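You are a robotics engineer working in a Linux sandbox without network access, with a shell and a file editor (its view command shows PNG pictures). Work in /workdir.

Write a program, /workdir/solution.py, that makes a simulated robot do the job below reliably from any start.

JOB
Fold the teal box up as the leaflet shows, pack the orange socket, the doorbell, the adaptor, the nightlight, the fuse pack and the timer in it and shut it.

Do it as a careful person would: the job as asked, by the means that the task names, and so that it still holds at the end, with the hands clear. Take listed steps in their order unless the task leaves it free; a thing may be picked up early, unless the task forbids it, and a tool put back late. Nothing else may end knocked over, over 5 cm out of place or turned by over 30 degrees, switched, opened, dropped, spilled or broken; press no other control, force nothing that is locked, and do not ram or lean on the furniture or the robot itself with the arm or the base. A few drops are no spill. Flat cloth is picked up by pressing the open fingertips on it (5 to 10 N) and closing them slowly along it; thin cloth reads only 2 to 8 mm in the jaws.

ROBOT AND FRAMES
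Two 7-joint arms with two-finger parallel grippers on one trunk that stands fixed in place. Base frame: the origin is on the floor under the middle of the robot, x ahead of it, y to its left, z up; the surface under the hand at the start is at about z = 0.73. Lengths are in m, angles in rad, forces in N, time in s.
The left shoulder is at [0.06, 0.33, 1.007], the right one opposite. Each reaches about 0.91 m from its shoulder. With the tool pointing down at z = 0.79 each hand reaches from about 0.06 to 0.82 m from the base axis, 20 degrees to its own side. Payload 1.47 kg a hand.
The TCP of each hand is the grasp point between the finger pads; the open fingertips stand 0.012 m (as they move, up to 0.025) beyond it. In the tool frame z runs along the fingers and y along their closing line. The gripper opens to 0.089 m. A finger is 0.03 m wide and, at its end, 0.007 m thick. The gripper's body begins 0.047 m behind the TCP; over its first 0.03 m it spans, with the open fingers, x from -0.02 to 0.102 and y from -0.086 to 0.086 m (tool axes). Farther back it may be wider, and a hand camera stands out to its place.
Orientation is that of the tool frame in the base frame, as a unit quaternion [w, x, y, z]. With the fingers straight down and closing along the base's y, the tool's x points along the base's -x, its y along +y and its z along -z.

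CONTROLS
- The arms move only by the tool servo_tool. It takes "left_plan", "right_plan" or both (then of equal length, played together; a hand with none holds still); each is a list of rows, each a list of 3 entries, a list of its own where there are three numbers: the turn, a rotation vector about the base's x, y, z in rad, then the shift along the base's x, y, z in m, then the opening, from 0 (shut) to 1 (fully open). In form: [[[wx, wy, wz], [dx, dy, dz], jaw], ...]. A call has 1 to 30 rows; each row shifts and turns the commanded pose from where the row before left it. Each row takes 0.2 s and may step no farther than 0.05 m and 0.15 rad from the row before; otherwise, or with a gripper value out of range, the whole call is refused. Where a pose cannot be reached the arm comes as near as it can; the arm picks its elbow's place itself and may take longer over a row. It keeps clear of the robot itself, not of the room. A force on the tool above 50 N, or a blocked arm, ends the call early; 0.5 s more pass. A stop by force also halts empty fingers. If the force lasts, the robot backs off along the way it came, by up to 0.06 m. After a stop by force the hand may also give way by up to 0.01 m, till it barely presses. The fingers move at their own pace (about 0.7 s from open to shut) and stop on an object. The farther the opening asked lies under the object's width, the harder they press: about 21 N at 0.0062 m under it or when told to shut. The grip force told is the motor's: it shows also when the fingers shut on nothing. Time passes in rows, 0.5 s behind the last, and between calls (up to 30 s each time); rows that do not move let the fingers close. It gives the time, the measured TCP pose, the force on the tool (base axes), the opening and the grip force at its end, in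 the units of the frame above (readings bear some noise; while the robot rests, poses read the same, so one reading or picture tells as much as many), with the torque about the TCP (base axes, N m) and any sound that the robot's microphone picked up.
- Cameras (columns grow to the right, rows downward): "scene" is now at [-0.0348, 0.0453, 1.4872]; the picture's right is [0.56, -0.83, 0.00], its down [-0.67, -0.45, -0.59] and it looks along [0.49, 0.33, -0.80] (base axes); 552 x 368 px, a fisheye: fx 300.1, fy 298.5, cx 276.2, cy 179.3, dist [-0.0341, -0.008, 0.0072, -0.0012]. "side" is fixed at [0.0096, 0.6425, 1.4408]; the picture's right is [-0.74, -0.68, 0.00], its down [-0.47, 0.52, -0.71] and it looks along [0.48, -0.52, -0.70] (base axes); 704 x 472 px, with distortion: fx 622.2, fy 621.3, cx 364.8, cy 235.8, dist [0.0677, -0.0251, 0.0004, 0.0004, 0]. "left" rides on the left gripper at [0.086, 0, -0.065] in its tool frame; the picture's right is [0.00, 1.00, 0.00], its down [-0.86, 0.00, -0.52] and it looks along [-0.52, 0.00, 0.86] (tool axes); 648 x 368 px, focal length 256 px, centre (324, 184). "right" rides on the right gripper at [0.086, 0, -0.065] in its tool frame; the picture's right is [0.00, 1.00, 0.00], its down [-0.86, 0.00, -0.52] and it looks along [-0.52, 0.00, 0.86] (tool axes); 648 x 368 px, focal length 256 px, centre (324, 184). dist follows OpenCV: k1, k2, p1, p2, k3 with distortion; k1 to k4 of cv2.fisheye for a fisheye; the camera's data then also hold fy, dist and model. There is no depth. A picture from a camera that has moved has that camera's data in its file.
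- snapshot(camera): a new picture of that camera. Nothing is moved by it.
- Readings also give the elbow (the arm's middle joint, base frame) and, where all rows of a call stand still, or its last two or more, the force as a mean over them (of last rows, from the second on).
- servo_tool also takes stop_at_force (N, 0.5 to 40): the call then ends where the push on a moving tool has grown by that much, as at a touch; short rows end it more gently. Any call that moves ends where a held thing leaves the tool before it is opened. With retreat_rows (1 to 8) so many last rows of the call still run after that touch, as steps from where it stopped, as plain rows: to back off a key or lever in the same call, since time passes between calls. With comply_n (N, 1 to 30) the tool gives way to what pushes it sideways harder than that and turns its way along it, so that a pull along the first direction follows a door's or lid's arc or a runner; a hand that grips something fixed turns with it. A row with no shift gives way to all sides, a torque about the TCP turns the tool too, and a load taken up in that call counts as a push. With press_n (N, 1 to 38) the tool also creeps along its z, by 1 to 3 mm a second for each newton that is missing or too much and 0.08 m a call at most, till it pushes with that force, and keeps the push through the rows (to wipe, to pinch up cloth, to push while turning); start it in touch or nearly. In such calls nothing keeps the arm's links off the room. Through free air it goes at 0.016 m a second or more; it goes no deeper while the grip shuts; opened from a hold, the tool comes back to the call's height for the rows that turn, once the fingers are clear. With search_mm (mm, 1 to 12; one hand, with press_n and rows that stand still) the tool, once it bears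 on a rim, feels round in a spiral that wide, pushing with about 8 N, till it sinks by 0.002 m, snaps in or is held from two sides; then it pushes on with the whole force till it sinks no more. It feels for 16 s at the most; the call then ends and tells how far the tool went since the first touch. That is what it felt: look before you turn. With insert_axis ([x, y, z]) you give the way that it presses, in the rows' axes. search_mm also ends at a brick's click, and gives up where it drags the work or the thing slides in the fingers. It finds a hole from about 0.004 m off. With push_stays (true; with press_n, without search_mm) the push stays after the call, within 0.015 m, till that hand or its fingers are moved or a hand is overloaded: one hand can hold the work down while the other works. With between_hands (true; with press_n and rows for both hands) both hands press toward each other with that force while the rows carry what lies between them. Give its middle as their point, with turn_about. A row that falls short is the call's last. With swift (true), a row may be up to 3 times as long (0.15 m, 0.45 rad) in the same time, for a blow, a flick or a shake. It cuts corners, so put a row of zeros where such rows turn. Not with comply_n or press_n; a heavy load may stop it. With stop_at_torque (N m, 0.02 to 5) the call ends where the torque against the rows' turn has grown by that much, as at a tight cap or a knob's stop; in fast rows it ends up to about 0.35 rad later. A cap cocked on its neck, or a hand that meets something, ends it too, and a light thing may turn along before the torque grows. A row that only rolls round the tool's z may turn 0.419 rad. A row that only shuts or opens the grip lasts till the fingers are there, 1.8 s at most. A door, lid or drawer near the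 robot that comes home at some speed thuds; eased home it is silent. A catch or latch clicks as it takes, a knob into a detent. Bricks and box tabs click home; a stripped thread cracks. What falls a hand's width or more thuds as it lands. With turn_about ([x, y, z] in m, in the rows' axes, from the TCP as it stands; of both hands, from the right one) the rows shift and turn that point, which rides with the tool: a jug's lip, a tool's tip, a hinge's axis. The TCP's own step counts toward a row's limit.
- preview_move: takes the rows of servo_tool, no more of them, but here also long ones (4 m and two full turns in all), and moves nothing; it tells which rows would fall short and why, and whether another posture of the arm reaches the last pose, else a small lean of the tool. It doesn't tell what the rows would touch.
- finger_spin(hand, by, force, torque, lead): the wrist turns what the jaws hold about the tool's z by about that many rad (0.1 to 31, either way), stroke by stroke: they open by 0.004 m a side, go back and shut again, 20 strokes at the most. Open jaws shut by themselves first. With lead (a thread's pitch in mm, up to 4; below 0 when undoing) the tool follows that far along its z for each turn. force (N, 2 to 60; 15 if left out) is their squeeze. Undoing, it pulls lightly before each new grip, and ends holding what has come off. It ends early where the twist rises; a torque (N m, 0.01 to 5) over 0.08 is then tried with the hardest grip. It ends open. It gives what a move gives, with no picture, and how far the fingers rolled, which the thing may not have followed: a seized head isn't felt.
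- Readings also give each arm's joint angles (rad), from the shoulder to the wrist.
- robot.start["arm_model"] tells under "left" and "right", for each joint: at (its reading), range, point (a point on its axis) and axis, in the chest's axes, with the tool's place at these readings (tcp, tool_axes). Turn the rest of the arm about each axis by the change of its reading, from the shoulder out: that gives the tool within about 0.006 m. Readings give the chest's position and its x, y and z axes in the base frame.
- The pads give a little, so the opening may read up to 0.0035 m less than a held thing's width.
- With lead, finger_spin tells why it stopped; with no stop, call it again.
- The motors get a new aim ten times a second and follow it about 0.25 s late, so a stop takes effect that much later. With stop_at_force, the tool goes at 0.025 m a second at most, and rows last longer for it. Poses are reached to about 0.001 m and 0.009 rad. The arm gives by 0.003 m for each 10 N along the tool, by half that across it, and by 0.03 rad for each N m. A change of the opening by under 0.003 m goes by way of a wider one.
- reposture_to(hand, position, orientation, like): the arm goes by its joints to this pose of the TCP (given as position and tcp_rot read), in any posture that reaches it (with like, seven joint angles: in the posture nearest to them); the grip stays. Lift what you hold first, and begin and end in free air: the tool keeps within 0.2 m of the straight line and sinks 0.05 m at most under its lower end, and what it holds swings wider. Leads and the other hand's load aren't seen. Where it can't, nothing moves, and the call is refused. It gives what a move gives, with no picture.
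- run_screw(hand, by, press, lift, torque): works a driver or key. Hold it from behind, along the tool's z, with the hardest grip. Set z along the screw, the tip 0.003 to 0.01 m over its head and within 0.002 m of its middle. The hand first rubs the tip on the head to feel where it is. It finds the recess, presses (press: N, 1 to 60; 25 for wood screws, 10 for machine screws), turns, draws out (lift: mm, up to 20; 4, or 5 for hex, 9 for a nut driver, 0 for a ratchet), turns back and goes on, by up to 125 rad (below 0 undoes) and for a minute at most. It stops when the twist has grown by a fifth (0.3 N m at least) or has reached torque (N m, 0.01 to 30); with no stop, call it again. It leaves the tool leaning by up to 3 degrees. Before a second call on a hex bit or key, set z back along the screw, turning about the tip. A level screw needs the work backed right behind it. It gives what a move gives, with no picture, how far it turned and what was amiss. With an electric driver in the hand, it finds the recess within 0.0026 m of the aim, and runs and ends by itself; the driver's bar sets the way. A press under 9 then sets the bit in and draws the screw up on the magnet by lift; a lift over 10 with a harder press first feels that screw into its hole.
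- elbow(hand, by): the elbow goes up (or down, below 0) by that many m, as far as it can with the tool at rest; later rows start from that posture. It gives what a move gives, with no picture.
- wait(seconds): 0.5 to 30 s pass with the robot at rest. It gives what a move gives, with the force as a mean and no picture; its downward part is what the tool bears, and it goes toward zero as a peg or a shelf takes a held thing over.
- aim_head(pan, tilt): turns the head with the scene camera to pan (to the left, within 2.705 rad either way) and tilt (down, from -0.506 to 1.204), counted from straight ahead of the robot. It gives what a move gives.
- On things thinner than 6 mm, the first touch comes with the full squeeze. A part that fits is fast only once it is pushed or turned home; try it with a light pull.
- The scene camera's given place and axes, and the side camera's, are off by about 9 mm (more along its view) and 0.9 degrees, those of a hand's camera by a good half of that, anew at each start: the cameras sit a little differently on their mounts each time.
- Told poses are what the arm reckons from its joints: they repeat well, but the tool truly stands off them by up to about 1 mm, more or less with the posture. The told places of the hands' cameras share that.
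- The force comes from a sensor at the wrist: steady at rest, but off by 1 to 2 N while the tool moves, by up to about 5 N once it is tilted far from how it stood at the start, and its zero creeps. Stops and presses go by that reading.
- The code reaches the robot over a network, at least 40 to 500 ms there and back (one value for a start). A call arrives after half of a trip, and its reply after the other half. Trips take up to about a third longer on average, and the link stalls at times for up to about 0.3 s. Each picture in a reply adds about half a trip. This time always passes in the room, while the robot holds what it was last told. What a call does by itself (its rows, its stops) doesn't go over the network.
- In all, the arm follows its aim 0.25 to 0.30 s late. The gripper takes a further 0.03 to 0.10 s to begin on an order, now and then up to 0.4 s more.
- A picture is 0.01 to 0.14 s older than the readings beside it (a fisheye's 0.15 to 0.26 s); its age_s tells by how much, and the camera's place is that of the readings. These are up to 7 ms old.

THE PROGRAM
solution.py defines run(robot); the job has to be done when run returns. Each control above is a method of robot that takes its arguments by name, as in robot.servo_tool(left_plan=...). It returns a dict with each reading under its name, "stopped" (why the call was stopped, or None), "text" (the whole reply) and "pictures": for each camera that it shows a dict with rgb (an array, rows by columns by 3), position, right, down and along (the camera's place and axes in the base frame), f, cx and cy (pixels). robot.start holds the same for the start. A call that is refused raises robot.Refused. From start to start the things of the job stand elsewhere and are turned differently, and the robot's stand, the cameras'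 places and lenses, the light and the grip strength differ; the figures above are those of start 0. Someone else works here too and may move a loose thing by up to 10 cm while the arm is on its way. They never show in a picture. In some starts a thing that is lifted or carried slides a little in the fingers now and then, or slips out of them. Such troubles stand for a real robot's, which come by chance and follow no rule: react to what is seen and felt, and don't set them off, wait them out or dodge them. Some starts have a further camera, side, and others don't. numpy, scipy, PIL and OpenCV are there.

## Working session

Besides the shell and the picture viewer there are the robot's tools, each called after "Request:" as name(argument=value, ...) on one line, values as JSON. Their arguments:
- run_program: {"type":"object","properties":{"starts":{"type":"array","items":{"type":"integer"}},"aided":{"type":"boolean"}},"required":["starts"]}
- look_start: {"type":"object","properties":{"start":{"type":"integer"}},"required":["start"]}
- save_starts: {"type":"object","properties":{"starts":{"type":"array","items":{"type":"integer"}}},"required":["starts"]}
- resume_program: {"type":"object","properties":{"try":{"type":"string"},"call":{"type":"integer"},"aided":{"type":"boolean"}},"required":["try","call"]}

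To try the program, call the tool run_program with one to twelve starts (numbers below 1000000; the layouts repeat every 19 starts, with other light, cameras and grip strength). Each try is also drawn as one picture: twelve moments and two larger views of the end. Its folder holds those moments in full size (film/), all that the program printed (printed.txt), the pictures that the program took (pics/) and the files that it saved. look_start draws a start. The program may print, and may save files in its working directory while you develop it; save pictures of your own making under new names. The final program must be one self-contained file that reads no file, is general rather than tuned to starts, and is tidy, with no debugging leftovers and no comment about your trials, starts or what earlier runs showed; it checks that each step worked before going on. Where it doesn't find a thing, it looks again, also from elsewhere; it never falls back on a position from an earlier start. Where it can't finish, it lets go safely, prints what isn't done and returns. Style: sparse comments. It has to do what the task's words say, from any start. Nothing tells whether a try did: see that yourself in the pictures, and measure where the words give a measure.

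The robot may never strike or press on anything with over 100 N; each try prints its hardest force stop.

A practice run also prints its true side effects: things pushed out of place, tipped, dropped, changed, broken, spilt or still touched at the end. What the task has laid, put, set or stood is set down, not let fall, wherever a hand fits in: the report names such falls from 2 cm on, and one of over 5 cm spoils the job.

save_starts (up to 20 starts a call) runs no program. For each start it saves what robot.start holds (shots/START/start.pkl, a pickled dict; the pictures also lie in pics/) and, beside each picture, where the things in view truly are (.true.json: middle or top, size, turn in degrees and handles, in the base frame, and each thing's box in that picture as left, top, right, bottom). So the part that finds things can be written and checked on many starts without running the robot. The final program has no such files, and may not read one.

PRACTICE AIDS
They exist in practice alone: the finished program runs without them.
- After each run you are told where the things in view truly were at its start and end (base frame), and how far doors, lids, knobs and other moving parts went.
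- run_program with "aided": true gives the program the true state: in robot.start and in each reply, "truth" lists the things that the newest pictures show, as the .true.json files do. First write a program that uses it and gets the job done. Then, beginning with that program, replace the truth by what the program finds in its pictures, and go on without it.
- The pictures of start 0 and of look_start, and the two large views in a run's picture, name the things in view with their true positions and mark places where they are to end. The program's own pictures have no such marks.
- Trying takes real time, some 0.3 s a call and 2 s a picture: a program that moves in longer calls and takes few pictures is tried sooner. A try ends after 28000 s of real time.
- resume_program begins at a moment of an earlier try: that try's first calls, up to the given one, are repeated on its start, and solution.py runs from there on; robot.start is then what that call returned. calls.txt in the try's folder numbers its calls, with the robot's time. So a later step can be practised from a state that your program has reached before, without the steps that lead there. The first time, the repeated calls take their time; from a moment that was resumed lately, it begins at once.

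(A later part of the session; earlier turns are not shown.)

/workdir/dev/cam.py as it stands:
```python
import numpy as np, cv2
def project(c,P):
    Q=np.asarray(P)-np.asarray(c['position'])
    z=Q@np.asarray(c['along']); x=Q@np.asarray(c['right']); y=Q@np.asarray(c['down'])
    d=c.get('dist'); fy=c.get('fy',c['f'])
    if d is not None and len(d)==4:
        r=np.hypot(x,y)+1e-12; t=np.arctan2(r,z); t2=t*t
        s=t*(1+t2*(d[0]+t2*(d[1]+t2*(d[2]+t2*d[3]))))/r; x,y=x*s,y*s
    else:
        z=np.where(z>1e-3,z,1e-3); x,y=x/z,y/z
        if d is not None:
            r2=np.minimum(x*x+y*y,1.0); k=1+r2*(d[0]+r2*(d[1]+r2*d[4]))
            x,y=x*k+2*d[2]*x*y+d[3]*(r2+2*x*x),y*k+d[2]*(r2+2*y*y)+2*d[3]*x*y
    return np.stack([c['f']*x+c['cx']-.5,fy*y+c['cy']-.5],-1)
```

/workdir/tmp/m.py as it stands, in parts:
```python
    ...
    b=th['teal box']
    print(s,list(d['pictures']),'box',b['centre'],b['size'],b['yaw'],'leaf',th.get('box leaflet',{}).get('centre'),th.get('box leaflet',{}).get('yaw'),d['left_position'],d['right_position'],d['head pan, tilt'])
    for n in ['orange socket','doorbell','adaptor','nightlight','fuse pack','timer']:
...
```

```bash
cd /workdir
cat tmp/plan.py; ls tmp | head -50; cat shots/5/pics/000_scene.true.json | head -c 2500; for r in 014 019 022 023 025; do echo == $r; cat runs/${r}_start9/log.txt | cut -c1-200 | sed 's/  */ /g; s/\[ /[/g' | head -60; done | head -c 16000
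```

```text
import sys; sys.path.insert(0,'dev')
from cam import *
import pickle
S=400
xs=np.arange(1.0,0.1,-1/S); ys=np.arange(0.6,-0.75,-1/S)
Y,X=np.meshgrid(ys,xs); P=np.stack([X,Y,0*X+0.731],-1)
ims=[]
for s in range(19):
    st=pickle.load(open(f'shots/{s}/start.pkl','rb'))
    c=st['pictures']['side']; uv=project(c,P).astype('f')
    o=cv2.remap(c['rgb'],uv[...,0],uv[...,1],cv2.INTER_LINEAR)
    for x in np.arange(0.2,1,0.1):
        for y in np.arange(-0.7,0.6,0.1): cv2.circle(o,(int((0.6-y)*S),int((1-x)*S)),1 if abs(y)>0.01 else 2,(255,255,0),-1)
    cv2.putText(o,str(s),(5,20),0,0.7,(255,255,0),2); ims.append(o)
ims.append(ims[0]*0)
for k in range(2):
    a=ims[10*k:10*k+10]+[ims[0]*0]*2
    cv2.imwrite(f'tmp/plan{k}.png',np.vstack([np.hstack(a[i:i+3]) for i in range(0,12,3)])[...,::-1])
a.png
b.png
fork.py
g.py
layout.py
m.py
ortho.py
plan.py
plan0.png
plan1.png
scenes0.png
scenes12.png
scenes18.png
scenes6.png
{"time_s": 0.0, "things": [{"name": "teal box", "centre": [0.459, -0.228, 0.731], "size": [0.183, 0.148, 0.003], "yaw": -148.0, "tilt": 0, "foot_top_z": [0.73, 0.733], "box": [280, 149, 354, 212]}, {"name": "orange socket", "centre": [0.62, 0.209, 0.74], "size": [0.09, 0.037, 0.021], "yaw": 11.0, "tilt": 0, "foot_top_z": [0.73, 0.751], "box": [169, 141, 185, 167]}, {"name": "teal box inside", "top": [0.46, -0.229, 0.733], "size": [0.156, 0.111], "yaw": -148.0}, {"name": "doorbell", "centre": [0.399, 0.097, 0.74], "size": [0.068, 0.03, 0.02], "yaw": -127.0, "tilt": 0, "foot_top_z": [0.73, 0.75], "box": [199, 199, 224, 219]}, {"name": "adaptor", "centre": [0.619, 0.091, 0.74], "size": [0.034, 0.054, 0.02], "yaw": 102.0, "tilt": 0, "foot_top_z": [0.73, 0.75], "box": [205, 143, 218, 158]}, {"name": "nightlight", "centre": [0.35, -0.037, 0.74], "size": [0.036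, 0.06, 0.02], "yaw": -87.0, "tilt": 0, "foot_top_z": [0.73, 0.75], "box": [252, 206, 267, 227]}, {"name": "fuse pack", "centre": [0.483, 0.017, 0.74], "size": [0.034, 0.05, 0.02], "yaw": -74.0, "tilt": 0, "foot_top_z": [0.73, 0.75], "box": [228, 170, 245, 190]}, {"name": "timer", "centre": [0.612, 0.003, 0.74], "size": [0.044, 0.062, 0.021], "yaw": 32.0, "tilt": 0, "foot_top_z": [0.73, 0.751], "box": [227, 141, 247, 157]}, {"name": "teal box front wall", "centre": [0.406, -0.144, 0.731], "moves": "turns", "axis": [0.85, 0.53, 0.0], "pivot": [0.419, -0.165, 0.731], "now": -0.0, "shut_open": [90.0, 0.0], "box": [267, 173, 321, 223]}, {"name": "teal box wall top", "centre": [0.391, -0.121, 0.731], "moves": "turns", "axis": [0.85, 0.53, 0.0], "pivot": [0.393, -0.124, 0.731], "now": -0.0, "shut_open": [90.0, 0.0], "box": [267, 182, 310, 223]}, {"name": "teal box inner wall", "centre": [0.377, -0.097, 0.731], "handles": [[0.368, -0.084, 0.731]], "moves": "turns", "axis": [0.85, 0.53, 0.0], "pivot": [0.389, -0.118, 0.731], "now": -0.0, "shut_open": [90.0, 0.0], "box": [255, 183, 308, 233]}, {"name": "teal box right front ear", "centre": [0.307, -0.205, 0.731], "handles": [[0.299, -0.183, 0.731]], "moves": "turns", "axis": [0.85, 0.53, 0.0], "pivot": [0.322, -0.23, 0.731], "now": -0.0, "shut_open": [90.0, 0.0], "box": [309, 212, 334, 233]}, {"name": "teal box right side", "centre": [0.36, -0.29, 0.731], "moves": "turns", "axis": [-0.53, 0.85, 0.0], "pivot": [0.381, -0.277, 0.731], "now": 0.0, "shut_open": [90.0, 0.0], "box": [322, 184, 366, 224]}, {"name": "teal box left front ear", "centre": [0.504, -0.081, 0.731== 014
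[8.6] up |l tcp [99.4 150.3 198.4] err [-0.6 0.3 -1.6] F [-0.2 0. 0.4] gap 44.7 |r tcp [-99.9 -150. 200.2] err [0.1 0. 0.2] F [-0.1 -0.3 0.2] gap 44.1
[10.9] over |l tcp [128. 2. 39.3] err [-0.5 0.9 -1.9] F [0.5 -0.2 0.1] gap 44.7 |r tcp [-128. -0.9 40.5] err [0.5 0.3 -0.7] F [-0.4 0.1 0. ] gap 44.1
[12.3] touch |l tcp [127.4 1.7 31.3] err [0. 0. 0.] F [-0.4 -0.3 0.4] gap 44.4 || touch
[13.8] touch |r tcp [-128.2 -1. 30.9] err [0. 0. 0.] F [-0.4 -1. 1.5] gap 44.4 || touch
[14.9] |l tcp [127.7 1.7 31.3] err [0.3 -0. -0.3] F [-0.3 -0.3 0.1] gap 44.7 |r tcp [-128.3 -0.8 31. ] err [-0.1 0.2 -0.2] F [-0.5 0. 0.1] gap 44.4
[15.7] 0,0 x0.0 |l tcp [121.4 1.8 31.5] err [1. 0.1 -0.1] F [1.1 -0.2 -0.2] gap 44.7 |r tcp [-122. -0.8 31. ] err [-0.9 0.3 -0.2] F [-1.4 -0.2 0.3] gap 44.4
[16.6] 6,0 x3.2 |l tcp [121. 2.4 32.3] err [3.7 0.7 0.7] F [5.2 -0.6 -0.2] gap 45.9 |r tcp [-120.3 -0.6 30.9] err [-2.3 0.4 -0.3] F [-6.4 0.1 2.1] gap 45.6
[17.5] 10,0 x6.0 |l tcp [121.1 3.4 32.2] err [6.6 1.7 1.6] F [7.1 -0.2 0.1] gap 46.5 |r tcp [-119.1 -0.8 30.6] err [-3.9 0.2 -0.6] F [-9. -0.2 3.5] gap 46.5
[18.4] 14,5 x10.2 |l tcp [120.8 5. 37. ] err [10.6 3.3 2.4] F [12.5 0.2 -0.4] gap 47.7 |r tcp [-117.6 -1.6 33.7] err [-6.6 -0.5 -2.7] F [-12.8 -0.1 -0.4] gap 47.1
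[19.8] 19,7 x14.7 |l tcp [120. 6.7 39.8] err [14.3 5. 4.2] F [16. 0.1 0.2] gap 48.3 |r tcp [-115.1 -1.9 36.2] err [-8.6 -0.8 -4. ] F [-16.4 -1. 0. ] gap 48.0
[20.7] 21,9 x18.2 |l tcp [119.4 6.7 41.3] err [17.2 5. 5.5] F [18.7 0.3 0.9] gap 49.2 |r tcp [-113.7 -1.6 39.3] err [-10.7 -0.6 -4.2] F [-19.8 0.1 1. ] gap 48.9
[21.6] 20,14 x20.0 |l tcp [117.6 6.7 46.2] err [17.2 5. 6.9] F [19.6 -0.5 2.7] gap 49.5 |r tcp [-112. -1.4 44. ] err [-10.8 -0.4 -4.7] F [-20.6 -0.9 1.9] gap 49.2
[22.5] 17,20 x20.2 |l tcp [116.7 6.6 49.8] err [16.4 4.9 6. ] F [17.3 1.7 3.4] gap 49.2 |r tcp [-109.7 -1.4 52.2] err [-8.7 -0.4 -2.9] F [-16.3 -2.1 3.4] gap 48.3
[23.4] 13,26 x20.9 |l tcp [113.4 5.1 56.1] err [13.8 3.4 5.6] F [14.1 1.8 4.5] gap 48.3 |r tcp [-107.2 -0.8 58. ] err [-6.9 0.3 -1.6] F [-13.5 -0.8 4.5] gap 47.7
[24.3] 9,33 x23.0 |l tcp [108.4 4.9 63.7] err [11. 3.2 5.6] F [10.7 1.4 5.3] gap 47.7 |r tcp [-102.7 -0.8 64.4] err [-4.5 0.3 -1. ] F [-10.5 -0.4 4.2] gap 46.8
 [0.425, -0.033, 0.731] -174.0 0 {'ls': 42.7, 'rs': 44.3}
[26.2] |l tcp [127.5 1.9 51.5] err [0. 0.2 -0.1] F [0.2 0.1 0.4] gap 44.7 |r tcp [-128. -1. 51.2] err [0.2 -0. 0. ] F [-0.2 -0.1 -0.5] gap 44.4
 [0.421, -0.035, 0.732] -174.0 0 {'rs': 18.4, 'ls': 17.5}
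[28.1] |l tcp [141. -0.6 55.8] err [0.3 -0. 0.4] F [0.1 -0.2 0. ] gap 31.5 |r tcp [-141.3 0.8 55. ] err [-0.6 0.2 -0.4] F [-0.2 -0.1 0.3] gap 32.4
[29.1] |l tcp [136.8 -0.6 36.4] err [0.1 0. 0. ] F [0.1 -0.2 0.4] gap 31.5 |r tcp [-136.5 0.7 36.3] err [0.2 0. -0.1] F [0.3 -0.4 -0.2] gap 32.1
[34.6] a140 |l tcp [58.4 -0.1 61. ] err [2.7 0.4 3.1] F [3.3 1.2 4.2] gap 32.4 |r tcp [-56. 0.8 59.5] err [-0.4 0.3 1.6] F [-2.3 -0.2 4.1] gap 32.4
 [0.423, -0.035, 0.731] -174.0 0 {'rs': 134.8, 'ls': 136.2, 'lbe': -1.7, 'lfe': -1.7}
[65.5] held |l tcp [57.7 -0.5 60.2] err [2. -0.1 2.3] F [2.9 0.8 3.5] gap 32.4 |r tcp [-55.9 0.7 59.2] err [-0.3 0.2 1.3] F [-2. -0.1 3.7] gap 32.4
[96.1] held |l tcp [57.5 -0.7 60.2] err [1.9 -0.3 2.3] F [2.9 0.4 3.4] gap 32.4 |r tcp [-56. 0.6 59.1] err [-0.4 0.1 1.2] F [-2. -0.3 3.6] gap 32.4
[126.7] held |l tcp [57.4 -0.8 60.2] err [1.8 -0.3 2.3] F [2.8 0.2 3.4] gap 32.4 |r tcp [-56.1 0.6 59. ] err [-0.5 0.1 1.1] F [-2.1 -0.3 3.5] gap 32.4
[157.3] held |l tcp [57.3 -0.8 60.2] err [1.7 -0.3 2.3] F [2.9 0.1 3.4] gap 32.4 |r tcp [-56.2 0.5 59. ] err [-0.5 0. 1.1] F [-2.2 -0.2 3.3] gap 32.7
[160.4] back |l tcp [99. -0.5 66.2] err [0.3 0.3 -0.1] F [0. -0.1 0.2] gap 31.5 |r tcp [-98.7 1. 66.2] err [-0. 0.2 -0.1] F [0. -0.2 -0.1] gap 32.4
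[161.7] |l tcp [103.8 -1.4 137.1] err [0.1 -0.6 0.8] F [0.1 -0.1 0.3] gap 31.5 |r tcp [-103.6 0.8 136.1] err [0.1 0. -0.2] F [-0. -0.1 -0.4] gap 32.4
 [0.422, -0.035, 0.732] -174.0 0 {'rs': 80.7, 'ls': 81.8, 'lbe': -1.0, 'rfe': -1.4, 'rbe': -1.4, 'lfe': -1.0}
[164.2] over |l tcp [93.3 52.8 121.6] err [0.3 0.3 -0.1] F [-0. -0.1 0. ] gap 39.6 |r tcp [125.9 -118.1 121.1] err [-0.1 -0.6 -0.6] F [-0.2 0.3 -0.4] gap 0.0
[166.1] |l tcp [90.7 42.5 45.3] err [-0.8 0. -0.4] F [0.2 -0.1 0.1] gap 39.6 |r tcp [125.4 -117.8 49. ] err [-0.6 -0.3 -0.7] F [-0.5 0.2 -0.3] gap 0.0
[167.6] pinch |l tcp [91.1 42.7 45.3] err [-0.4 0.2 -0.4] F [-0.1 -0.4 -0. ] gap 2.7
[173.1] ear |r tcp [70.3 -58.4 49.4] err [-0.3 -0.7 -0.3] F [-1.5 -1.7 0. ] gap 0.0
 [0.422, -0.035, 0.732] -174.0 0 {'lbe': 165.4, 'ls': 89.4, 'lfe': -1.0}
[183.9] held |l tcp [91.5 43. 45.4] err [-0. 0.5 -0.3] F [1.3 1.6 -0.1] gap 3.3 |r tcp [70.3 -58.2 49.4] err [-0.2 -0.5 -0.3] F [-1.3 -1.7 -0.4] gap 0.0
[187.0] back |r tcp [59.5 -127.2 121.3] err [-0.5 0.3 -0.4] F [-0.1 0.1 -0.5] gap 0.0
[188.5] open |l tcp [91.4 42.6 45.3] err [-0.1 0.1 -0.4] F [0.2 0. 0.2] gap 39.9
[189.8] |l tcp [91.5 52.3 121.9] err [-0. -0.2 0.2] F [0.1 0.2 0.2] gap 39.9
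 [0.421, -0.035, 0.731] -174.0 0 {'lfe': -1.0, 'ls': 82.1, 'lbe': 99.4}
[191.8] over |l tcp [-92.9 52.5 121.9] err [0.1 0. 0.2] F [0. 0. -0.1] gap 39.9 |r tcp [-126.2 -117.8 121. ] err [-0.2 -0.3 -0.7] F [0.2 0.3 -0.4] gap 0.0
[193.7] |l tcp [-91.7 42.1 46. ] err [-0.2 -0.4 0.3] F [0.5 0.3 -0.3] gap 39.9 |r tcp [-125.5 -117.3 49.4] err [0.5 0.2 -0.3] F [0. 0. -0.4] gap 0.0
[195.2] pinch |l tcp [-91.7 42.2 46.2] err [-0.2 -0.3 0.5] F [0.3 0.1 0.1] gap 2.7
[200.7] ear |r tcp [-69.9 -58.2 49.5] err [0.7 -0.6 -0.2] F [0.7 -1.5 -0.3] gap 0.0
 [0.421, -0.035, 0.732] -174.0 0 {'rbe': 164.5, 'rs': 90.0, 'rfe': -1.2, 'lbe': 99.3}
[211.5] held |l tcp [-91. 42.2 46.2] err [0.5 -0.3 0.5] F [-0.5 1.3 0.4] gap 3.3 |r tcp [-69.9 -58.3 49.5] err [0.7 -0.7 -0.2] F [0.4 -1.4 -0.3] gap 0.0
[214.6] back |r tcp [-59.4 -127.6 121.4] err [0.6 -0.1 -0.3] F [-0.5 0.4 -0.8] gap 0.0
[216.1] open |l tcp [-91.3 42.5 46.1] err [0.2 -0. 0.4] F [-0.2 0.3 0.5] gap 39.9
[217.4] |l tcp [-91.7 52.5 121.6] err [-0.2 -0. -0.1] F [0. 0.2 0.3] gap 39.9
 [0.421, -0.035, 0.731] -174.0 0 {'rfe': -1.2, 'rs': 80.9, 'rbe': 98.7}
[219.8] over |l tcp [125.8 118.2 121.2] err [-0.2 0.7 -0.5] F [0.2 -0. 0.4] gap 0.0 |r tcp [92.9 -52.3 120.8] err [-0.1 0.2 -0.9] F [-0. 0.5 -0.5] gap 39.9
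[221.7] |l tcp [125.3 117.4 49.3] err [-0.7 -0.1 -0.4] F [0.1 -0. 0.1] gap 0.0 |r tcp [92.1 -43.2 45.4] err [0.6 -0.7 -0.3] F [-0.2 0.2 -0.2] gap 39.9
[223.2] pinch |r tcp [92.1 -43.1 45.4] err [0.6 -0.6 -0.3] F [-0.2 0.3 -0.3] gap 2.7
[228.7] ear |l tcp [70.2 57.9 49.4] err [-0.3 0.3 -0.3] F [-0.9 1.1 0.2] gap 0.0
 [0.422, -0.035, 0.732] -174.0 0 {'lfe': 163.5, 'lbe': 97.5, 'ls': 90.1}
[239.5] held |l tcp [70.3 58.1 49.3] err [-0.3 0.5 -0.4] F [-0.9 0.6 0.1] gap 0.0 |r tcp [92.2 -43.3 45.5] err [0.7 -0.8 -0.2] F [1.1 -0.4 -0.7] gap 3.3
[242.6] back |l tcp [59.7 128.4 121.5] err [-0.3 0.9 -0.2] F [-0.1 0.1 0.2] gap 0.0
[243.8] open |r tcp [92.1 -43.2 45.4] err [0.6 -0.7 -0.3] F [-0.2 0.2 -0.3] gap 39.9
[245.1] |r tcp [92.4 -53. 121.5] err [0.9 -0.5 -0.2] F [-0. -0.1 -0.4] gap 39.9
 [0.422, -0.035, 0.732] -174.0 0 {'lbe': 97.5, 'ls': 82.3, 'lfe': 97.8, 'rfe': -1.2}
[247.2] over |l tcp [-125.9 117.2 121.8] err [0.1 -0.3 0.1] F [-0.1 0.2 0.3] gap 0.0 |r tcp [-91.9 -52.9 121.1] err [1.1 -0.4 -0.6] F [-0.2 0. -0.9] gap 39.9
== 019
 [0.422, -0.035, 0.732] -174.0 0 {'rs': 80.7, 'ls': 81.8, 'lbe': -1.0, 'rfe': -1.4, 'rbe': -1.4, 'lfe': -1.0}
[164.4] over |l tcp [93.1 53. 120.7] err [0.1 0.5 -1. ] F [-0. -0.1 0.3] gap 39.6 |r tcp [126.1 -117.6 121.2] err [0.1 -0.1 -0.5] F [-0.5 0.1 -0.2] gap 0.0
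[166.3] |l tcp [91.2 42.9 44.5] err [-0.3 0.4 -1.2] F [-0.1 -0.1 -0.1] gap 39.6 |r tcp [125.7 -117.4 49.4] err [-0.3 0.1 -0.3] F [-0.3 0. -0.3] gap 0.0
[167.8] pinch |l tcp [91.2 42.9 44.6] err [-0.3 0.4 -1.1] F [-0. -0.3 -0. ] gap 2.7
[172.9] ear |r tcp [62.7 -63.4 48.9] err [-0.5 0.7 -0.8] F [-0.7 -0.4 -0.1] gap 0.0
 [0.421, -0.035, 0.732] -174.0 0 {'lbe': 147.8, 'ls': 89.9, 'lfe': -1.0}
[176.0] back |r tcp [59.4 -127.6 121. ] err [-0.6 -0.1 -0.7] F [0. 0. -0.6] gap 0.0
[177.5] open |l tcp [91.2 42.8 44.7] err [-0.3 0.3 -1. ] F [0. 0.1 0.3] gap 39.9
[178.8] |l tcp [91.2 53.3 121. ] err [-0.3 0.8 -0.7] F [0.1 -0.1 -0.4] gap 39.9
 [0.421, -0.035, 0.731] -174.0 0 {'lbe': 78.3, 'lfe': -1.0, 'ls': 82.1}
[180.8] over |l tcp [-93. 53.1 120.7] err [0. 0.6 -1. ] F [0.1 -0. 0.2] gap 39.9 |r tcp [-126.9 -117.5 121.6] err [-0.9 0. -0.1] F [-0.4 0.4 -0.5] gap 0.0
[182.7] |l tcp [-92. 43.6 44.3] err [-0.5 1.1 -1.4] F [-0.2 -0.1 0.2] gap 39.9 |r tcp [-126.4 -117. 48.9] err [-0.4 0.5 -0.8] F [-0.1 0.1 -0.1] gap 0.0
[184.2] pinch |l tcp [-92. 43.6 44.5] err [-0.5 1.1 -1.2] F [0.1 -0.3 0.6] gap 2.7
[189.3] ear |r tcp [-63.4 -64.1 49.2] err [-0.2 -0. -0.5] F [0.4 -0.7 -0.8] gap 0.0
 [0.421, -0.034, 0.732] -174.0 0 {'rbe': 146.0, 'rs': 89.6, 'rfe': -1.2, 'lbe': 78.1}
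[192.4] back |r tcp [-60.1 -127.5 120.9] err [-0.1 -0. -0.8] F [-0.1 0. -0.7] gap 0.0
[193.9] open |l tcp [-91.6 43.2 44.8] err [-0.1 0.7 -0.9] F [0.2 -0. 0.2] gap 39.9
[195.2] |l tcp [-91.9 53.1 120.4] err [-0.4 0.6 -1.3] F [-0.2 -0.3 0.2] gap 39.9
 [0.421, -0.034, 0.731] -174.0 0 {'rbe': 77.1, 'rfe': -1.2, 'rs': 80.9, 'lbe': 78.1}
[197.5] over |l tcp [125.9 118.1 120.6] err [-0.1 0.6 -1.1] F [-0. -0.2 0.3] gap 0.0 |r tcp [92.8 -52.7 121.4] err [-0.2 -0.2 -0.3] F [-0.3 0.4 -0.5] gap 39.9
[199.4] |l tcp [125.7 117.5 48.2] err [-0.3 0. -1.5] F [-0.3 -0.1 0.2] gap 0.0 |r tcp [92. -42.9 44.9] err [0.5 -0.4 -0.8] F [0. 0. -0.3] gap 39.9
[200.8] pinch |r tcp [92. -42.8 45. ] err [0.5 -0.3 -0.7] F [-0.1 -0. -0.1] gap 2.7
[205.9] ear |l tcp [62.4 64.6 48.7] err [-0.8 0.5 -1. ] F [-0.2 0.4 0.1] gap 0.0
 [0.421, -0.034, 0.732] -174.0 0 {'lfe': 144.1, 'ls': 89.9, 'lbe': 78.1}
[209.0] back |l tcp [59.1 128.2 121.2] err [-0.9 0.7 -0.5] F [-0.2 -0.3 0.2] gap 0.0
[210.5] open |r tcp [91.9 -42.7 44.9] err [0.4 -0.2 -0.8] F [0.1 -0.1 -0.3] gap 39.9
[211.8] |r tcp [91.5 -53.5 120.6] err [0. -1. -1.1] F [-0. -0.1 -0.8] gap 39.9
 [0.421, -0.034, 0.732] -174.0 0 {'lbe': 78.1, 'lfe': 76.2, 'ls': 82.3, 'rfe': -1.2}
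[213.9] over |l tcp [-126.5 118.2 121. ] err [-0.5 0.7 -0.7] F [0.1 -0.3 0.1] gap 0.0 |r tcp [-92.7 -52.9 121.3] err [0.3 -0.4 -0.4] F [0.3 0.4 -0.7] gap 39.9
[216.1] |l tcp [-126.2 117.7 48.7] err [-0.2 0.2 -1. ] F [-0.2 0. 0.4] gap 0.0 |r tcp [-91.6 -42.9 45. ] err [-0.1 -0.4 -0.7] F [-0.6 0.6 -0.6] gap 39.9
[217.5] pinch |r tcp [-91.8 -42.7 45. ] err [-0.3 -0.2 -0.7] F [-0.4 0.5 -0.5] gap 2.7
[222.6] ear |l tcp [-63.4 64.7 48.9] err [-0.2 0.6 -0.8] F [0.3 0.5 0. ] gap 0.0
 [0.421, -0.034, 0.732] -174.0 0 {'rfe': 146.7, 'rs': 89.8, 'rbe': 77.0, 'lfe': 76.1}
[225.9] back |l tcp [-60.4 127.8 120.4] err [-0.4 0.3 -1.3] F [-0. -0.1 0.6] gap 0.0
[227.4] open |r tcp [-91.5 -42.7 44.9] err [0. -0.2 -0.8] F [-0.3 0.2 -0.6] gap 39.9
[228.7] |r tcp [-91.5 -52.5 121.2] err [0. -0. -0.5] F [0.2 -0. -0.8] gap 39.9
 [0.421, -0.034, 0.732] -174.0 0 {'rbe': 76.9, 'rfe': 77.7, 'rs': 81.2, 'lfe': 76.1}
[236.8] over |l tcp [-0.5 206.3 82.3] err [-0.5 -0.5 -0.7] F [-0.2 0.3 0.5] gap 0.0 |r tcp [92.3 -43.1 141.7] err [-0.7 -1.7 -1.5] F [-0.2 0. -0.6] gap 39.9
[238.9] |l tcp [-0.8 206.4 23.4] err [-0.8 -0.3 -0.6] F [-0.7 0.2 1.1] gap 0.0 |r tcp [90.6 -33.4 45.2] err [-0.9 -2. -2. ] F [0.1 0.2 -0.1] gap 39.9
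[240.4] pinch |r tcp [91. -33.1 46.1] err [-0.5 -1.7 -1.1] F [-0. 0.3 0.7] gap 2.7
[241.9] lift |r tcp [87.3 -33.5 80.7] err [-1.2 -2.1 -1.5] F [-0.1 0.2 -0.7] gap 2.7
 [0.418, -0.035, 0.751] -174.0 9 {'ls': 80.9, 'lbe': 78.0, 'lfe': 76.0, 'rfe': 77.6}
[243.6] in |l tcp [-1.2 188.2 23.5] err [-1.2 2. -1.2] F [-1.4 4.6 0.3] gap 0.0
[246.0] 44 |l tcp [-0.5 160.9 71.5] err [-0.5 -0.1 -0.4] F [0.3 2.4 0. ] gap 0.0 |r tcp [90.5 -33.8 46.1] err [-1. -2.5 -1.1] F [-0.7 -2.3 0.5] gap 3.3
 [0.419, -0.037, 0.732] -173.0 0 {'iw': 9.9, 'ls': 89.1, 'lbe': 78.0, 'wt': 11.1, 'fw': 33.4, 'lfe': 84.3, 'rfe': 77.5}
[249.3] 100 |l tcp [-0.1 73.7 103.3] err [-0.1 0.4 -0.6] F [0.3 3.5 0.4] gap 0.0
 [0.42, -0.037, 0.732] -173.0 0 {'iw': 9.5, 'ls': 89.6, 'wt': 11.2, 'lbe': 78.0, 'fw': 90.6, 'lfe': 90.1, 'rfe': 91.9}
[251.4] 175 |l tcp [0.9 37.5 76.6] err [0.9 -0.5 1.4] F [0.3 2.7 5.6] gap 0.0
 [0.42, -0.04, 0.731] -173.0 0 {'iw': 13.8, 'wt': 77.7, 'ls': 89.6, 'lbe': 78.0, 'fw': 90.8, 'lfe': 97.6, 'rfe': 100.7, 'rs': 87.5}
[253.9] open |l tcp [-0.2 59. 74.5] err [-0.2 -2.5 0.4] F [0.6 -1.4 3.3] gap 47.1
 [0.419, -0.035, 0.731] -174.0 0 {'iw': 12.2, 'wt': 91.1, 'ls': 89.6, 'fw': 77.4, 'lbe': 78.0, 'lfe': 88.8, 'rfe': 88.7, 'rs': 89.1}
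[256.1] 205 |l tcp [0.9 61.7 67.3] err [0.9 1.7 6.3] F [-5.6 9.1 20.5] gap 43.5
 [0.42, -0.035, 0.731] -174.0 0 {'wt': 94.2, 'iw': 12.9, 'ls': 89.9, 'fw': 90.6, 'lbe': 78.0, 'lfe': 91.2, 'rfe': 92.4, 'rs': 89.9}
[258.4] 235 |l tcp [2.6 68.9 54.5] err [2.6 4.4 4.7] F [-2.8 12.8 16.5] gap 44.4
 [0.422, -0.039, 0.731] -173.0 0 {'wt': 96.8, 'fw': 90.6, 'iw': 56.9, 'ls': 90.2, 'lbe': 78.0, 'lfe': 91.4, 'rfe': 92.2}
[259.9] 260 |l tcp [2.4 69.5 51.7] err [2.4 0.5 6.8] F [-1.5 7.4 19.7] gap 45.6
 [0.422, -0.039, 0.731] -173.0 0 {'wt': 96.8, 'fw': 90.6, 'iw': 59.8, 'ls': 90.2, 'lbe': 78.0, 'lfe': 91.6, 'rfe': 92.1}
[261.7] pinch |l tcp [2.2 69.9 50.9] err [2.2 -1.6 7.9] F [-0.5 4.1 19.9] gap 45.9
 [0.422, -0.039, 0.731] -173.0 0 {'wt': 96.8, 'fw': 90.6, 'iw': 59.8, 'ls': 90.2, 'lbe': 78.0, 'lfe': 91.3, 'rfe': 91.5}
[264.4] open |l tcp [2.5 69.3 48.7] err [2.5 -2.2 5.7] F [-0.4 2.6 15.3] gap 48.3 |r tcp [90.6 -33.3 45.7] err [-0.9 -1.9 -1.5] F [-0. -0.2 -0.5] gap 39.9
== 022
 [0.419, -0.035, 0.732] -174.0 0 {'wt': 90.1, 'iw': 10.2, 'ls': 89.7, 'fw': 90.5, 'lbe': 78.0, 'lfe': 90.0, 'rfe': 94.4}
[257.5] 215 |l tcp [0.8 60.1 57.3] err [0.8 -0.9 1.3] F [1.8 -0.4 6.1] gap 38.7 g1
[259.2] 240 |l tcp [-1.4 63.4 31.8] err [-1.4 -1.6 0.3] F [0.3 -1.5 3.4] gap 32.4 g1
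 [0.42, -0.034, 0.732] -174.0 0 {'iw': 56.7, 'fw': 88.6, 'wt': 97.2, 'ls': 90.0, 'lbe': 78.0, 'rfe': 89.5, 'lfe': 89.5, 'rs': 90.1}
[261.6] shut |l tcp [-1.1 65.9 31.7] err [-1.1 0.4 -1.2] F [-0.3 -0.5 2.1] gap 23.1 g17
 [0.42, -0.033, 0.732] -174.0 0 {'iw': 75.5, 'fw': 88.7, 'wt': 87.7, 'ls': 90.0, 'lbe': 78.0, 'rfe': 89.5, 'lfe': 89.5, 'rs': 89.2}
[264.0] 19 |l tcp [-1.4 67.4 32.1] err [-1.4 0.9 -1.9] F [-1. 0.3 0.6] gap 17.7 g18
 [0.42, -0.034, 0.732] -174.0 0 {'iw': 93.6, 'fw': 88.9, 'wt': 76.1, 'ls': 90.2, 'lbe': 78.0, 'rfe': 89.5, 'lfe': 89.6, 'rs': 88.4}
[265.7] 17 |l tcp [-1.7 68.6 32.7] err [-1.7 1.1 -2.3] F [-0.7 1.1 -0.7] gap 15.3 g14
 [0.42, -0.034, 0.733] -174.0 0 {'iw': 100.4, 'fw': 89.2, 'wt': 72.2, 'ls': 90.2, 'lbe': 78.0, 'rfe': 89.6, 'lfe': 89.6, 'rs': 88.4}
[267.9] 15 |l tcp [-1.4 69.8 33.5] err [-1.4 1.3 -2.4] F [-1. 2.4 -1.6] gap 9.3 g19
 [0.421, -0.035, 0.734] -174.0 1 {'iw': 109.6, 'fw': 90.0, 'wt': 70.5, 'ls': 90.8, 'lbe': 78.0, 'rfe': 89.6, 'lfe': 89.6, 'rs': 88.4}
[269.6] 13 |l tcp [-1.2 70.5 34.3] err [-1.2 1. -2.6] F [-1.2 2.2 -2.6] gap 9.3 g19
 [0.421, -0.035, 0.734] -174.0 1 {'iw': 109.6, 'fw': 90.0, 'wt': 70.5, 'ls': 90.8, 'lbe': 78.0, 'rfe': 89.6, 'lfe': 89.6, 'rs': 88.4}
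[271.3] 11 |l tcp [-1. 71.6 34.4] err [-1. 1.1 -2.5] F [-1.5 1.5 -2.8] gap 9.3 g21
 [0.421, -0.034, 0.734] -174.0 1 {'iw': 109.6, 'fw': 90.0, 'wt': 70.5, 'ls': 90.8, 'lbe': 78.0, 'rfe': 89.6, 'lfe': 89.6, 'rs': 88.4}
[273.3] open |l tcp [-1.1 71.7 35.3] err [-1.1 1.2 -1.6] F [-0.1 0.4 -0. ] gap 40.5 |r tcp [92.1 -31.5 46.6] err [0.1 -0. 0.4] F [0.3 -0. 0.2] gap 39.9
[274.8] |l tcp [-1.4 71.8 134.6] err [-1.4 1.3 -2.3] F [0. 0.1 0.2] gap 40.5 |r tcp [92.6 -32.3 146. ] err [0.6 -0.8 -0.2] F [-0.3 -0.3 -0.1] gap 39.9
 [0.421, -0.034, 0.731] -174.0 0 {'wt': 74.1, 'iw': 104.7, 'fw': 89.7, 'rfe': 89.6, 'ls': 90.6, 'lfe': 89.6, 'lbe': 78.0, 'rs': 88.5}
== 023
 [0.421, -0.034, 0.731] -174.0 0 {'wt': 74.1, 'iw': 104.7, 'fw': 89.7, 'rfe': 89.6, 'ls': 90.6, 'lfe': 89.6, 'lbe': 78.0, 'rs': 88.5}
[276.9] over |l tcp [0.1 71.6 95.2] err [0.1 0.1 0.2] F [0.1 -0.2 -0.3] gap 0.0 g15
[278.0] over |l tcp [0.4 71.4 82.5] err [0.4 -0.1 0.5] F [0. 0.2 0.3] gap 0.0 g15
[279.2] touch |l tcp [0.1 71.1 77.4] err [0. 0. 0.] F [0. 0.2 0. ] gap 0.0 g15 || heard: c
```

```bash
cd /workdir && cat > tmp/plan2.py <<'E'
import sys; sys.path.insert(0,'dev')
from cam import *
import pickle,json
S=400
xs=np.arange(0.95,0.12,-1/S); ys=np.arange(0.7,-0.6,-1/S)
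Y,X=np.meshgrid(ys,xs); P=np.stack([X,Y,0*X+0.731],-1)
ims=[]
for s in range(19):
    st=pickle.load(open(f'shots/{s}/start.pkl','rb'))
    c=st['pictures']['scene']; uv=project(c,P).astype('f')
    o=cv2.remap(c['rgb'],uv[...,0],uv[...,1],cv2.INTER_LINEAR)
    for x in np.arange(0.2,0.95,0.1):
        for y in np.arange(-0.5,0.7,0.1): cv2.circle(o,(int((0.7-y)*S),int((0.95-x)*S)),1 if abs(y)>0.01 else 2,(255,255,0),-1)
    cv2.putText(o,str(s),(5,20),0,0.7,(255,255,0),2); ims.append(o)
    T={}
    for cam in st['pictures']:
        for t in json.load(open(f'shots/{s}/pics/000_{cam}.true.json'))['things']: T[t['name']]=t
    print(s,list(st['pictures']),T['teal box']['centre'],T['teal box']['size'],T['teal box']['yaw'],T['teal box']['foot_top_z'],{k:T['box leaflet'][k] for k in('centre','size','yaw')} if 'box leaflet' in T else None, st['head pan, tilt'])
ims.append(ims[0]*0)
for k in range(2):
    a=ims[10*k:10*k+10]+[ims[0]*0]*2
    cv2.imwrite(f'tmp/plan{k}.png',np.vstack([np.hstack(a[i:i+3]) for i in range(0,12,3)])[...,::-1])
E
python3 tmp/plan2.py
```

```text
0 ['scene', 'right', 'left', 'side'] [0.36, 0.038, 0.731] [0.183, 0.148, 0.003] 174.0 [0.73, 0.733] {'centre': [0.658, -0.075, 0.863], 'size': [0.42, 0.193, 0.265], 'yaw': -92.0} [0.593, 0.935]
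1 ['scene', 'right', 'left', 'side'] [0.466, -0.061, 0.731] [0.183, 0.148, 0.003] -180.0 [0.73, 0.733] None [0.775, 1.201]
2 ['scene', 'right', 'left', 'side'] [0.483, -0.193, 0.731] [0.183, 0.148, 0.003] 179.0 [0.73, 0.733] None [-0.271, 1.077]
3 ['scene', 'right', 'left', 'side'] [0.452, -0.196, 0.731] [0.183, 0.148, 0.003] -163.0 [0.73, 0.733] None [-0.026, 1.173]
4 ['scene', 'right', 'left', 'side'] [0.539, -0.127, 0.731] [0.183, 0.148, 0.003] 147.0 [0.73, 0.733] None [-0.215, 1.065]
5 ['scene', 'right', 'left', 'side'] [0.459, -0.228, 0.731] [0.183, 0.148, 0.003] -148.0 [0.73, 0.733] None [-0.161, 0.965]
6 ['scene', 'right', 'left', 'side'] [0.382, -0.167, 0.731] [0.183, 0.148, 0.003] 179.0 [0.73, 0.733] {'centre': [0.714, -0.131, 0.863], 'size': [0.42, 0.193, 0.265], 'yaw': -105.0} [-0.164, 1.04]
7 ['scene', 'right', 'left', 'side'] [0.486, -0.064, 0.731] [0.183, 0.148, 0.003] -167.0 [0.73, 0.733] None [0.281, 0.949]
8 ['scene', 'right', 'left', 'side'] [0.486, -0.101, 0.731] [0.183, 0.148, 0.003] -175.0 [0.73, 0.733] None [0.197, 0.932]
9 ['scene', 'right', 'left', 'side'] [0.422, -0.035, 0.731] [0.183, 0.148, 0.003] -175.0 [0.73, 0.733] None [0.272, 0.955]
10 ['scene', 'right', 'left', 'side'] [0.503, -0.128, 0.731] [0.183, 0.148, 0.003] 173.0 [0.73, 0.733] None [0.305, 0.74]
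11 ['scene', 'right', 'left', 'side'] [0.6, -0.181, 0.731] [0.183, 0.148, 0.003] -177.0 [0.73, 0.733] None [-0.047, 0.831]
12 ['scene', 'right', 'left', 'side'] [0.525, -0.052, 0.731] [0.183, 0.148, 0.003] -143.0 [0.73, 0.733] None [0.564, 1.201]
13 ['scene', 'right', 'left', 'side'] [0.41, -0.159, 0.732] [0.183, 0.148, 0.003] -157.0 [0.73, 0.733] None [0.312, 1.089]
14 ['scene', 'right', 'left', 'side'] [0.446, -0.164, 0.731] [0.183, 0.148, 0.003] 167.0 [0.73, 0.733] None [0.005, 0.812]
15 ['scene', 'right', 'left', 'side'] [0.343, -0.042, 0.731] [0.183, 0.148, 0.003] 171.0 [0.73, 0.733] {'centre': [0.706, -0.059, 0.863], 'size': [0.42, 0.193, 0.265], 'yaw': -81.0} [0.508, 0.822]
16 ['scene', 'right', 'left', 'side'] [0.402, 0.021, 0.731] [0.183, 0.148, 0.003] -154.0 [0.73, 0.733] None [0.452, 0.848]
17 ['scene', 'right', 'left', 'side'] [0.386, -0.214, 0.731] [0.183, 0.148, 0.003] 171.0 [0.73, 0.733] None [0.175, 1.098]
18 ['scene', 'right', 'left', 'side'] [0.434, -0.07, 0.731] [0.183, 0.148, 0.003] 176.0 [0.73, 0.733] None [-0.087, 1.115]
```

View /workdir/tmp/plan0.png

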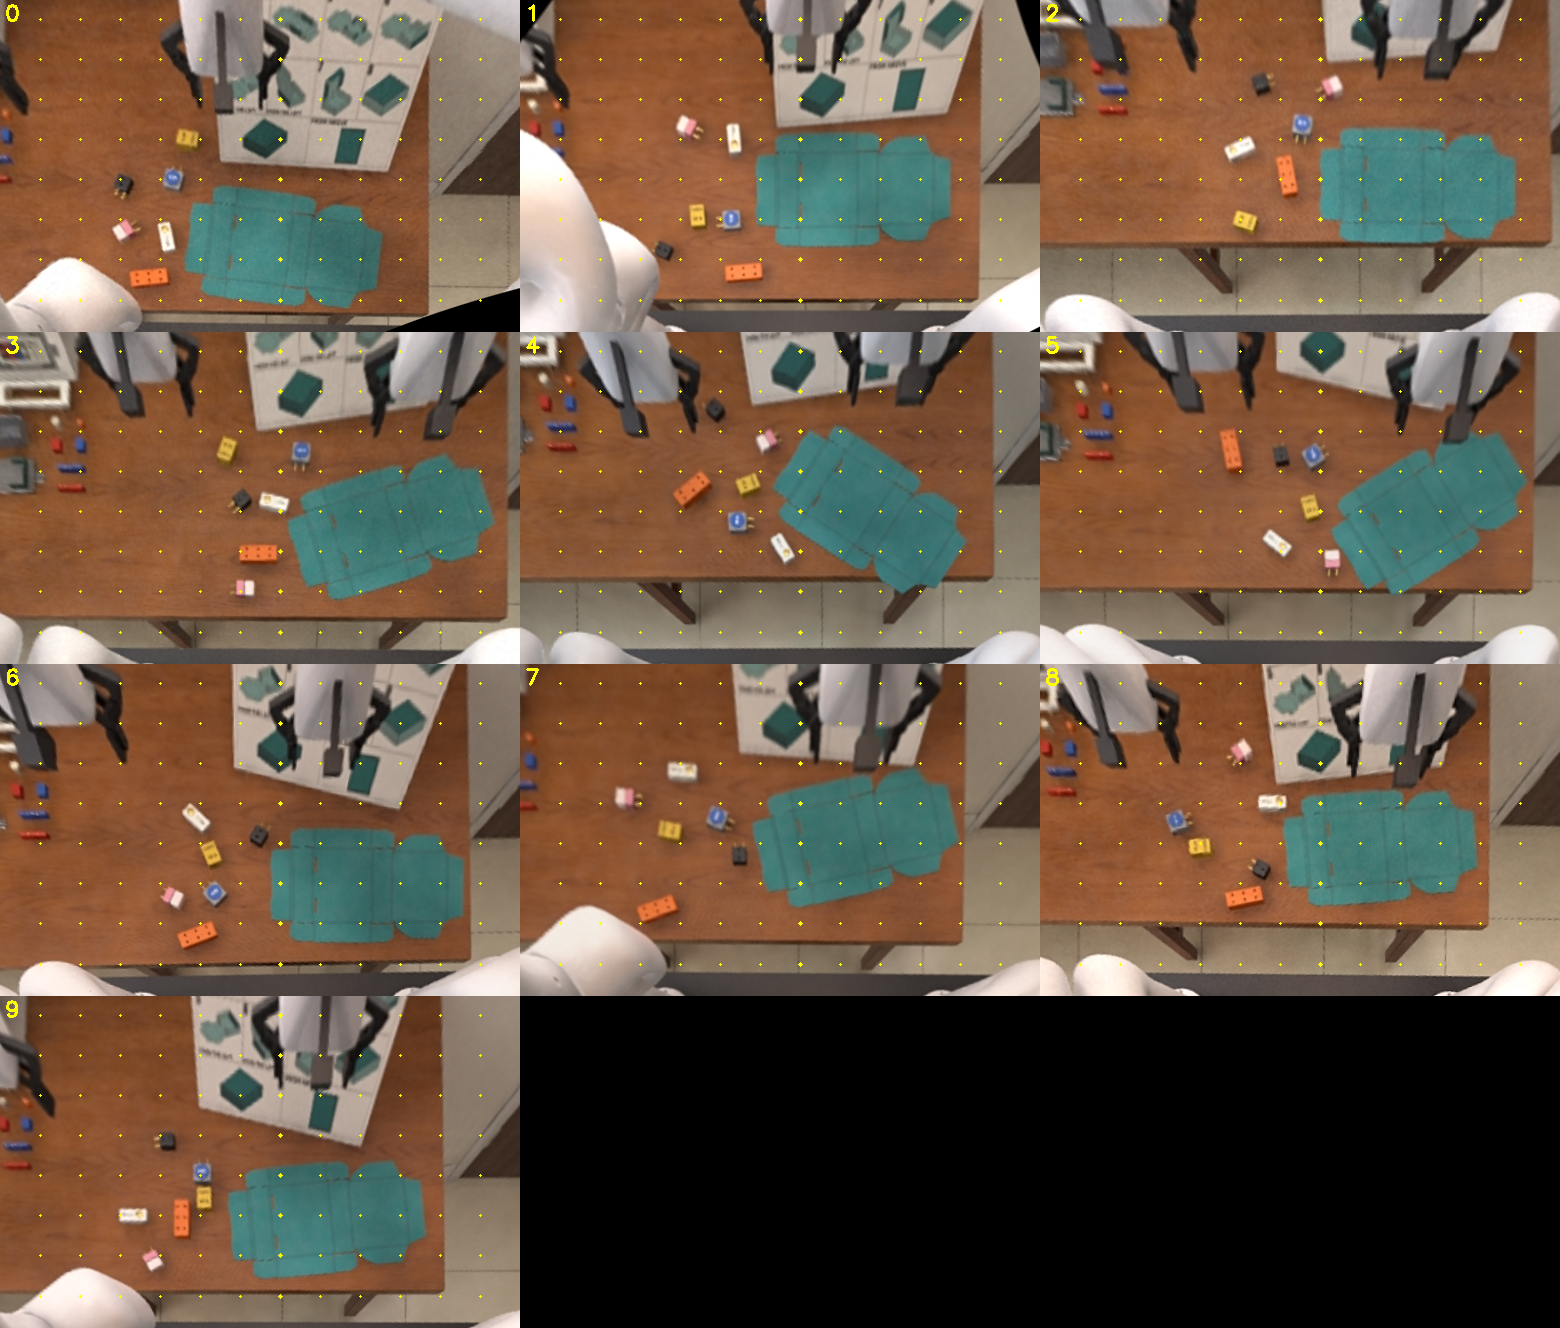

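View /workdir/tmp/plan1.png

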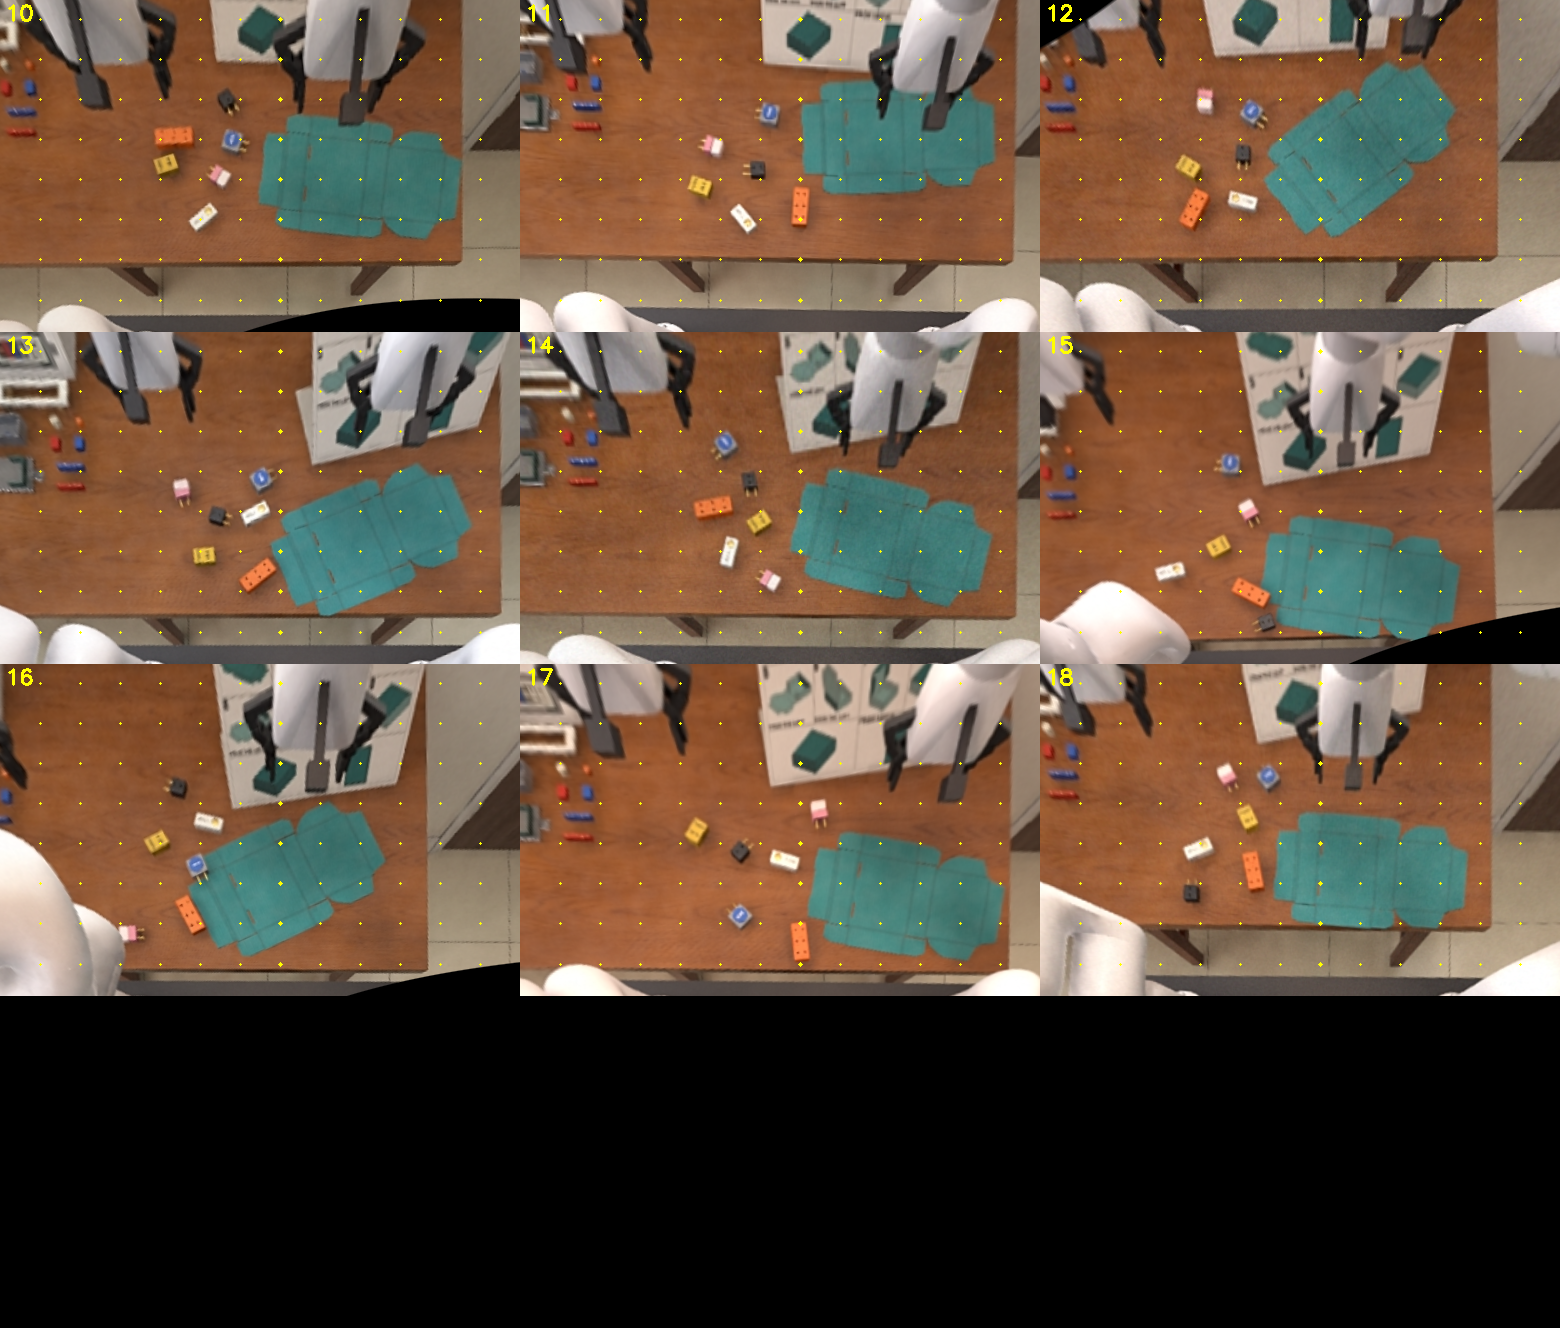

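```bash
cd /workdir && ls runs/037_start9/pics/*left.png | head -30 | tr '\n' ' '; python3 - <<'E'
import glob,cv2,numpy as np
fs=sorted(glob.glob('runs/037_start9/pics/*left.png'))
fs=[f for f in fs if '000_' not in f][:18]
sel=[fs[i] for i in (0,3,6,9,12,15,16,17)]
ims=[cv2.resize(cv2.imread(f),None,fx=1.25,fy=1.25,interpolation=cv2.INTER_CUBIC) for f in sel]
cv2.imwrite('tmp/a.png',np.vstack([np.hstack(ims[i:i+2]) for i in range(0,8,2)]))
E
```

```text
runs/037_start9/pics/273_left.png runs/037_start9/pics/277_left.png runs/037_start9/pics/287_left.png runs/037_start9/pics/291_left.png runs/037_start9/pics/295_left.png runs/037_start9/pics/305_left.png runs/037_start9/pics/308_left.png runs/037_start9/pics/313_left.png runs/037_start9/pics/319_left.png runs/037_start9/pics/322_left.png runs/037_start9/pics/326_left.png runs/037_start9/pics/333_left.png runs/037_start9/pics/336_left.png runs/037_start9/pics/340_left.png runs/037_start9/pics/346_left.png runs/037_start9/pics/349_left.png runs/037_start9/pics/354_left.png runs/037_start9/pics/360_left.png runs/037_start9/pics/364_left.png runs/037_start9/pics/368_left.png runs/037_start9/pics/371_left.png runs/037_start9/pics/375_left.png runs/037_start9/pics/379_left.png runs/037_start9/pics/383_left.png runs/037_start9/pics/387_left.png runs/037_start9/pics/393_left.png runs/037_start9/pics/397_left.png 
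```

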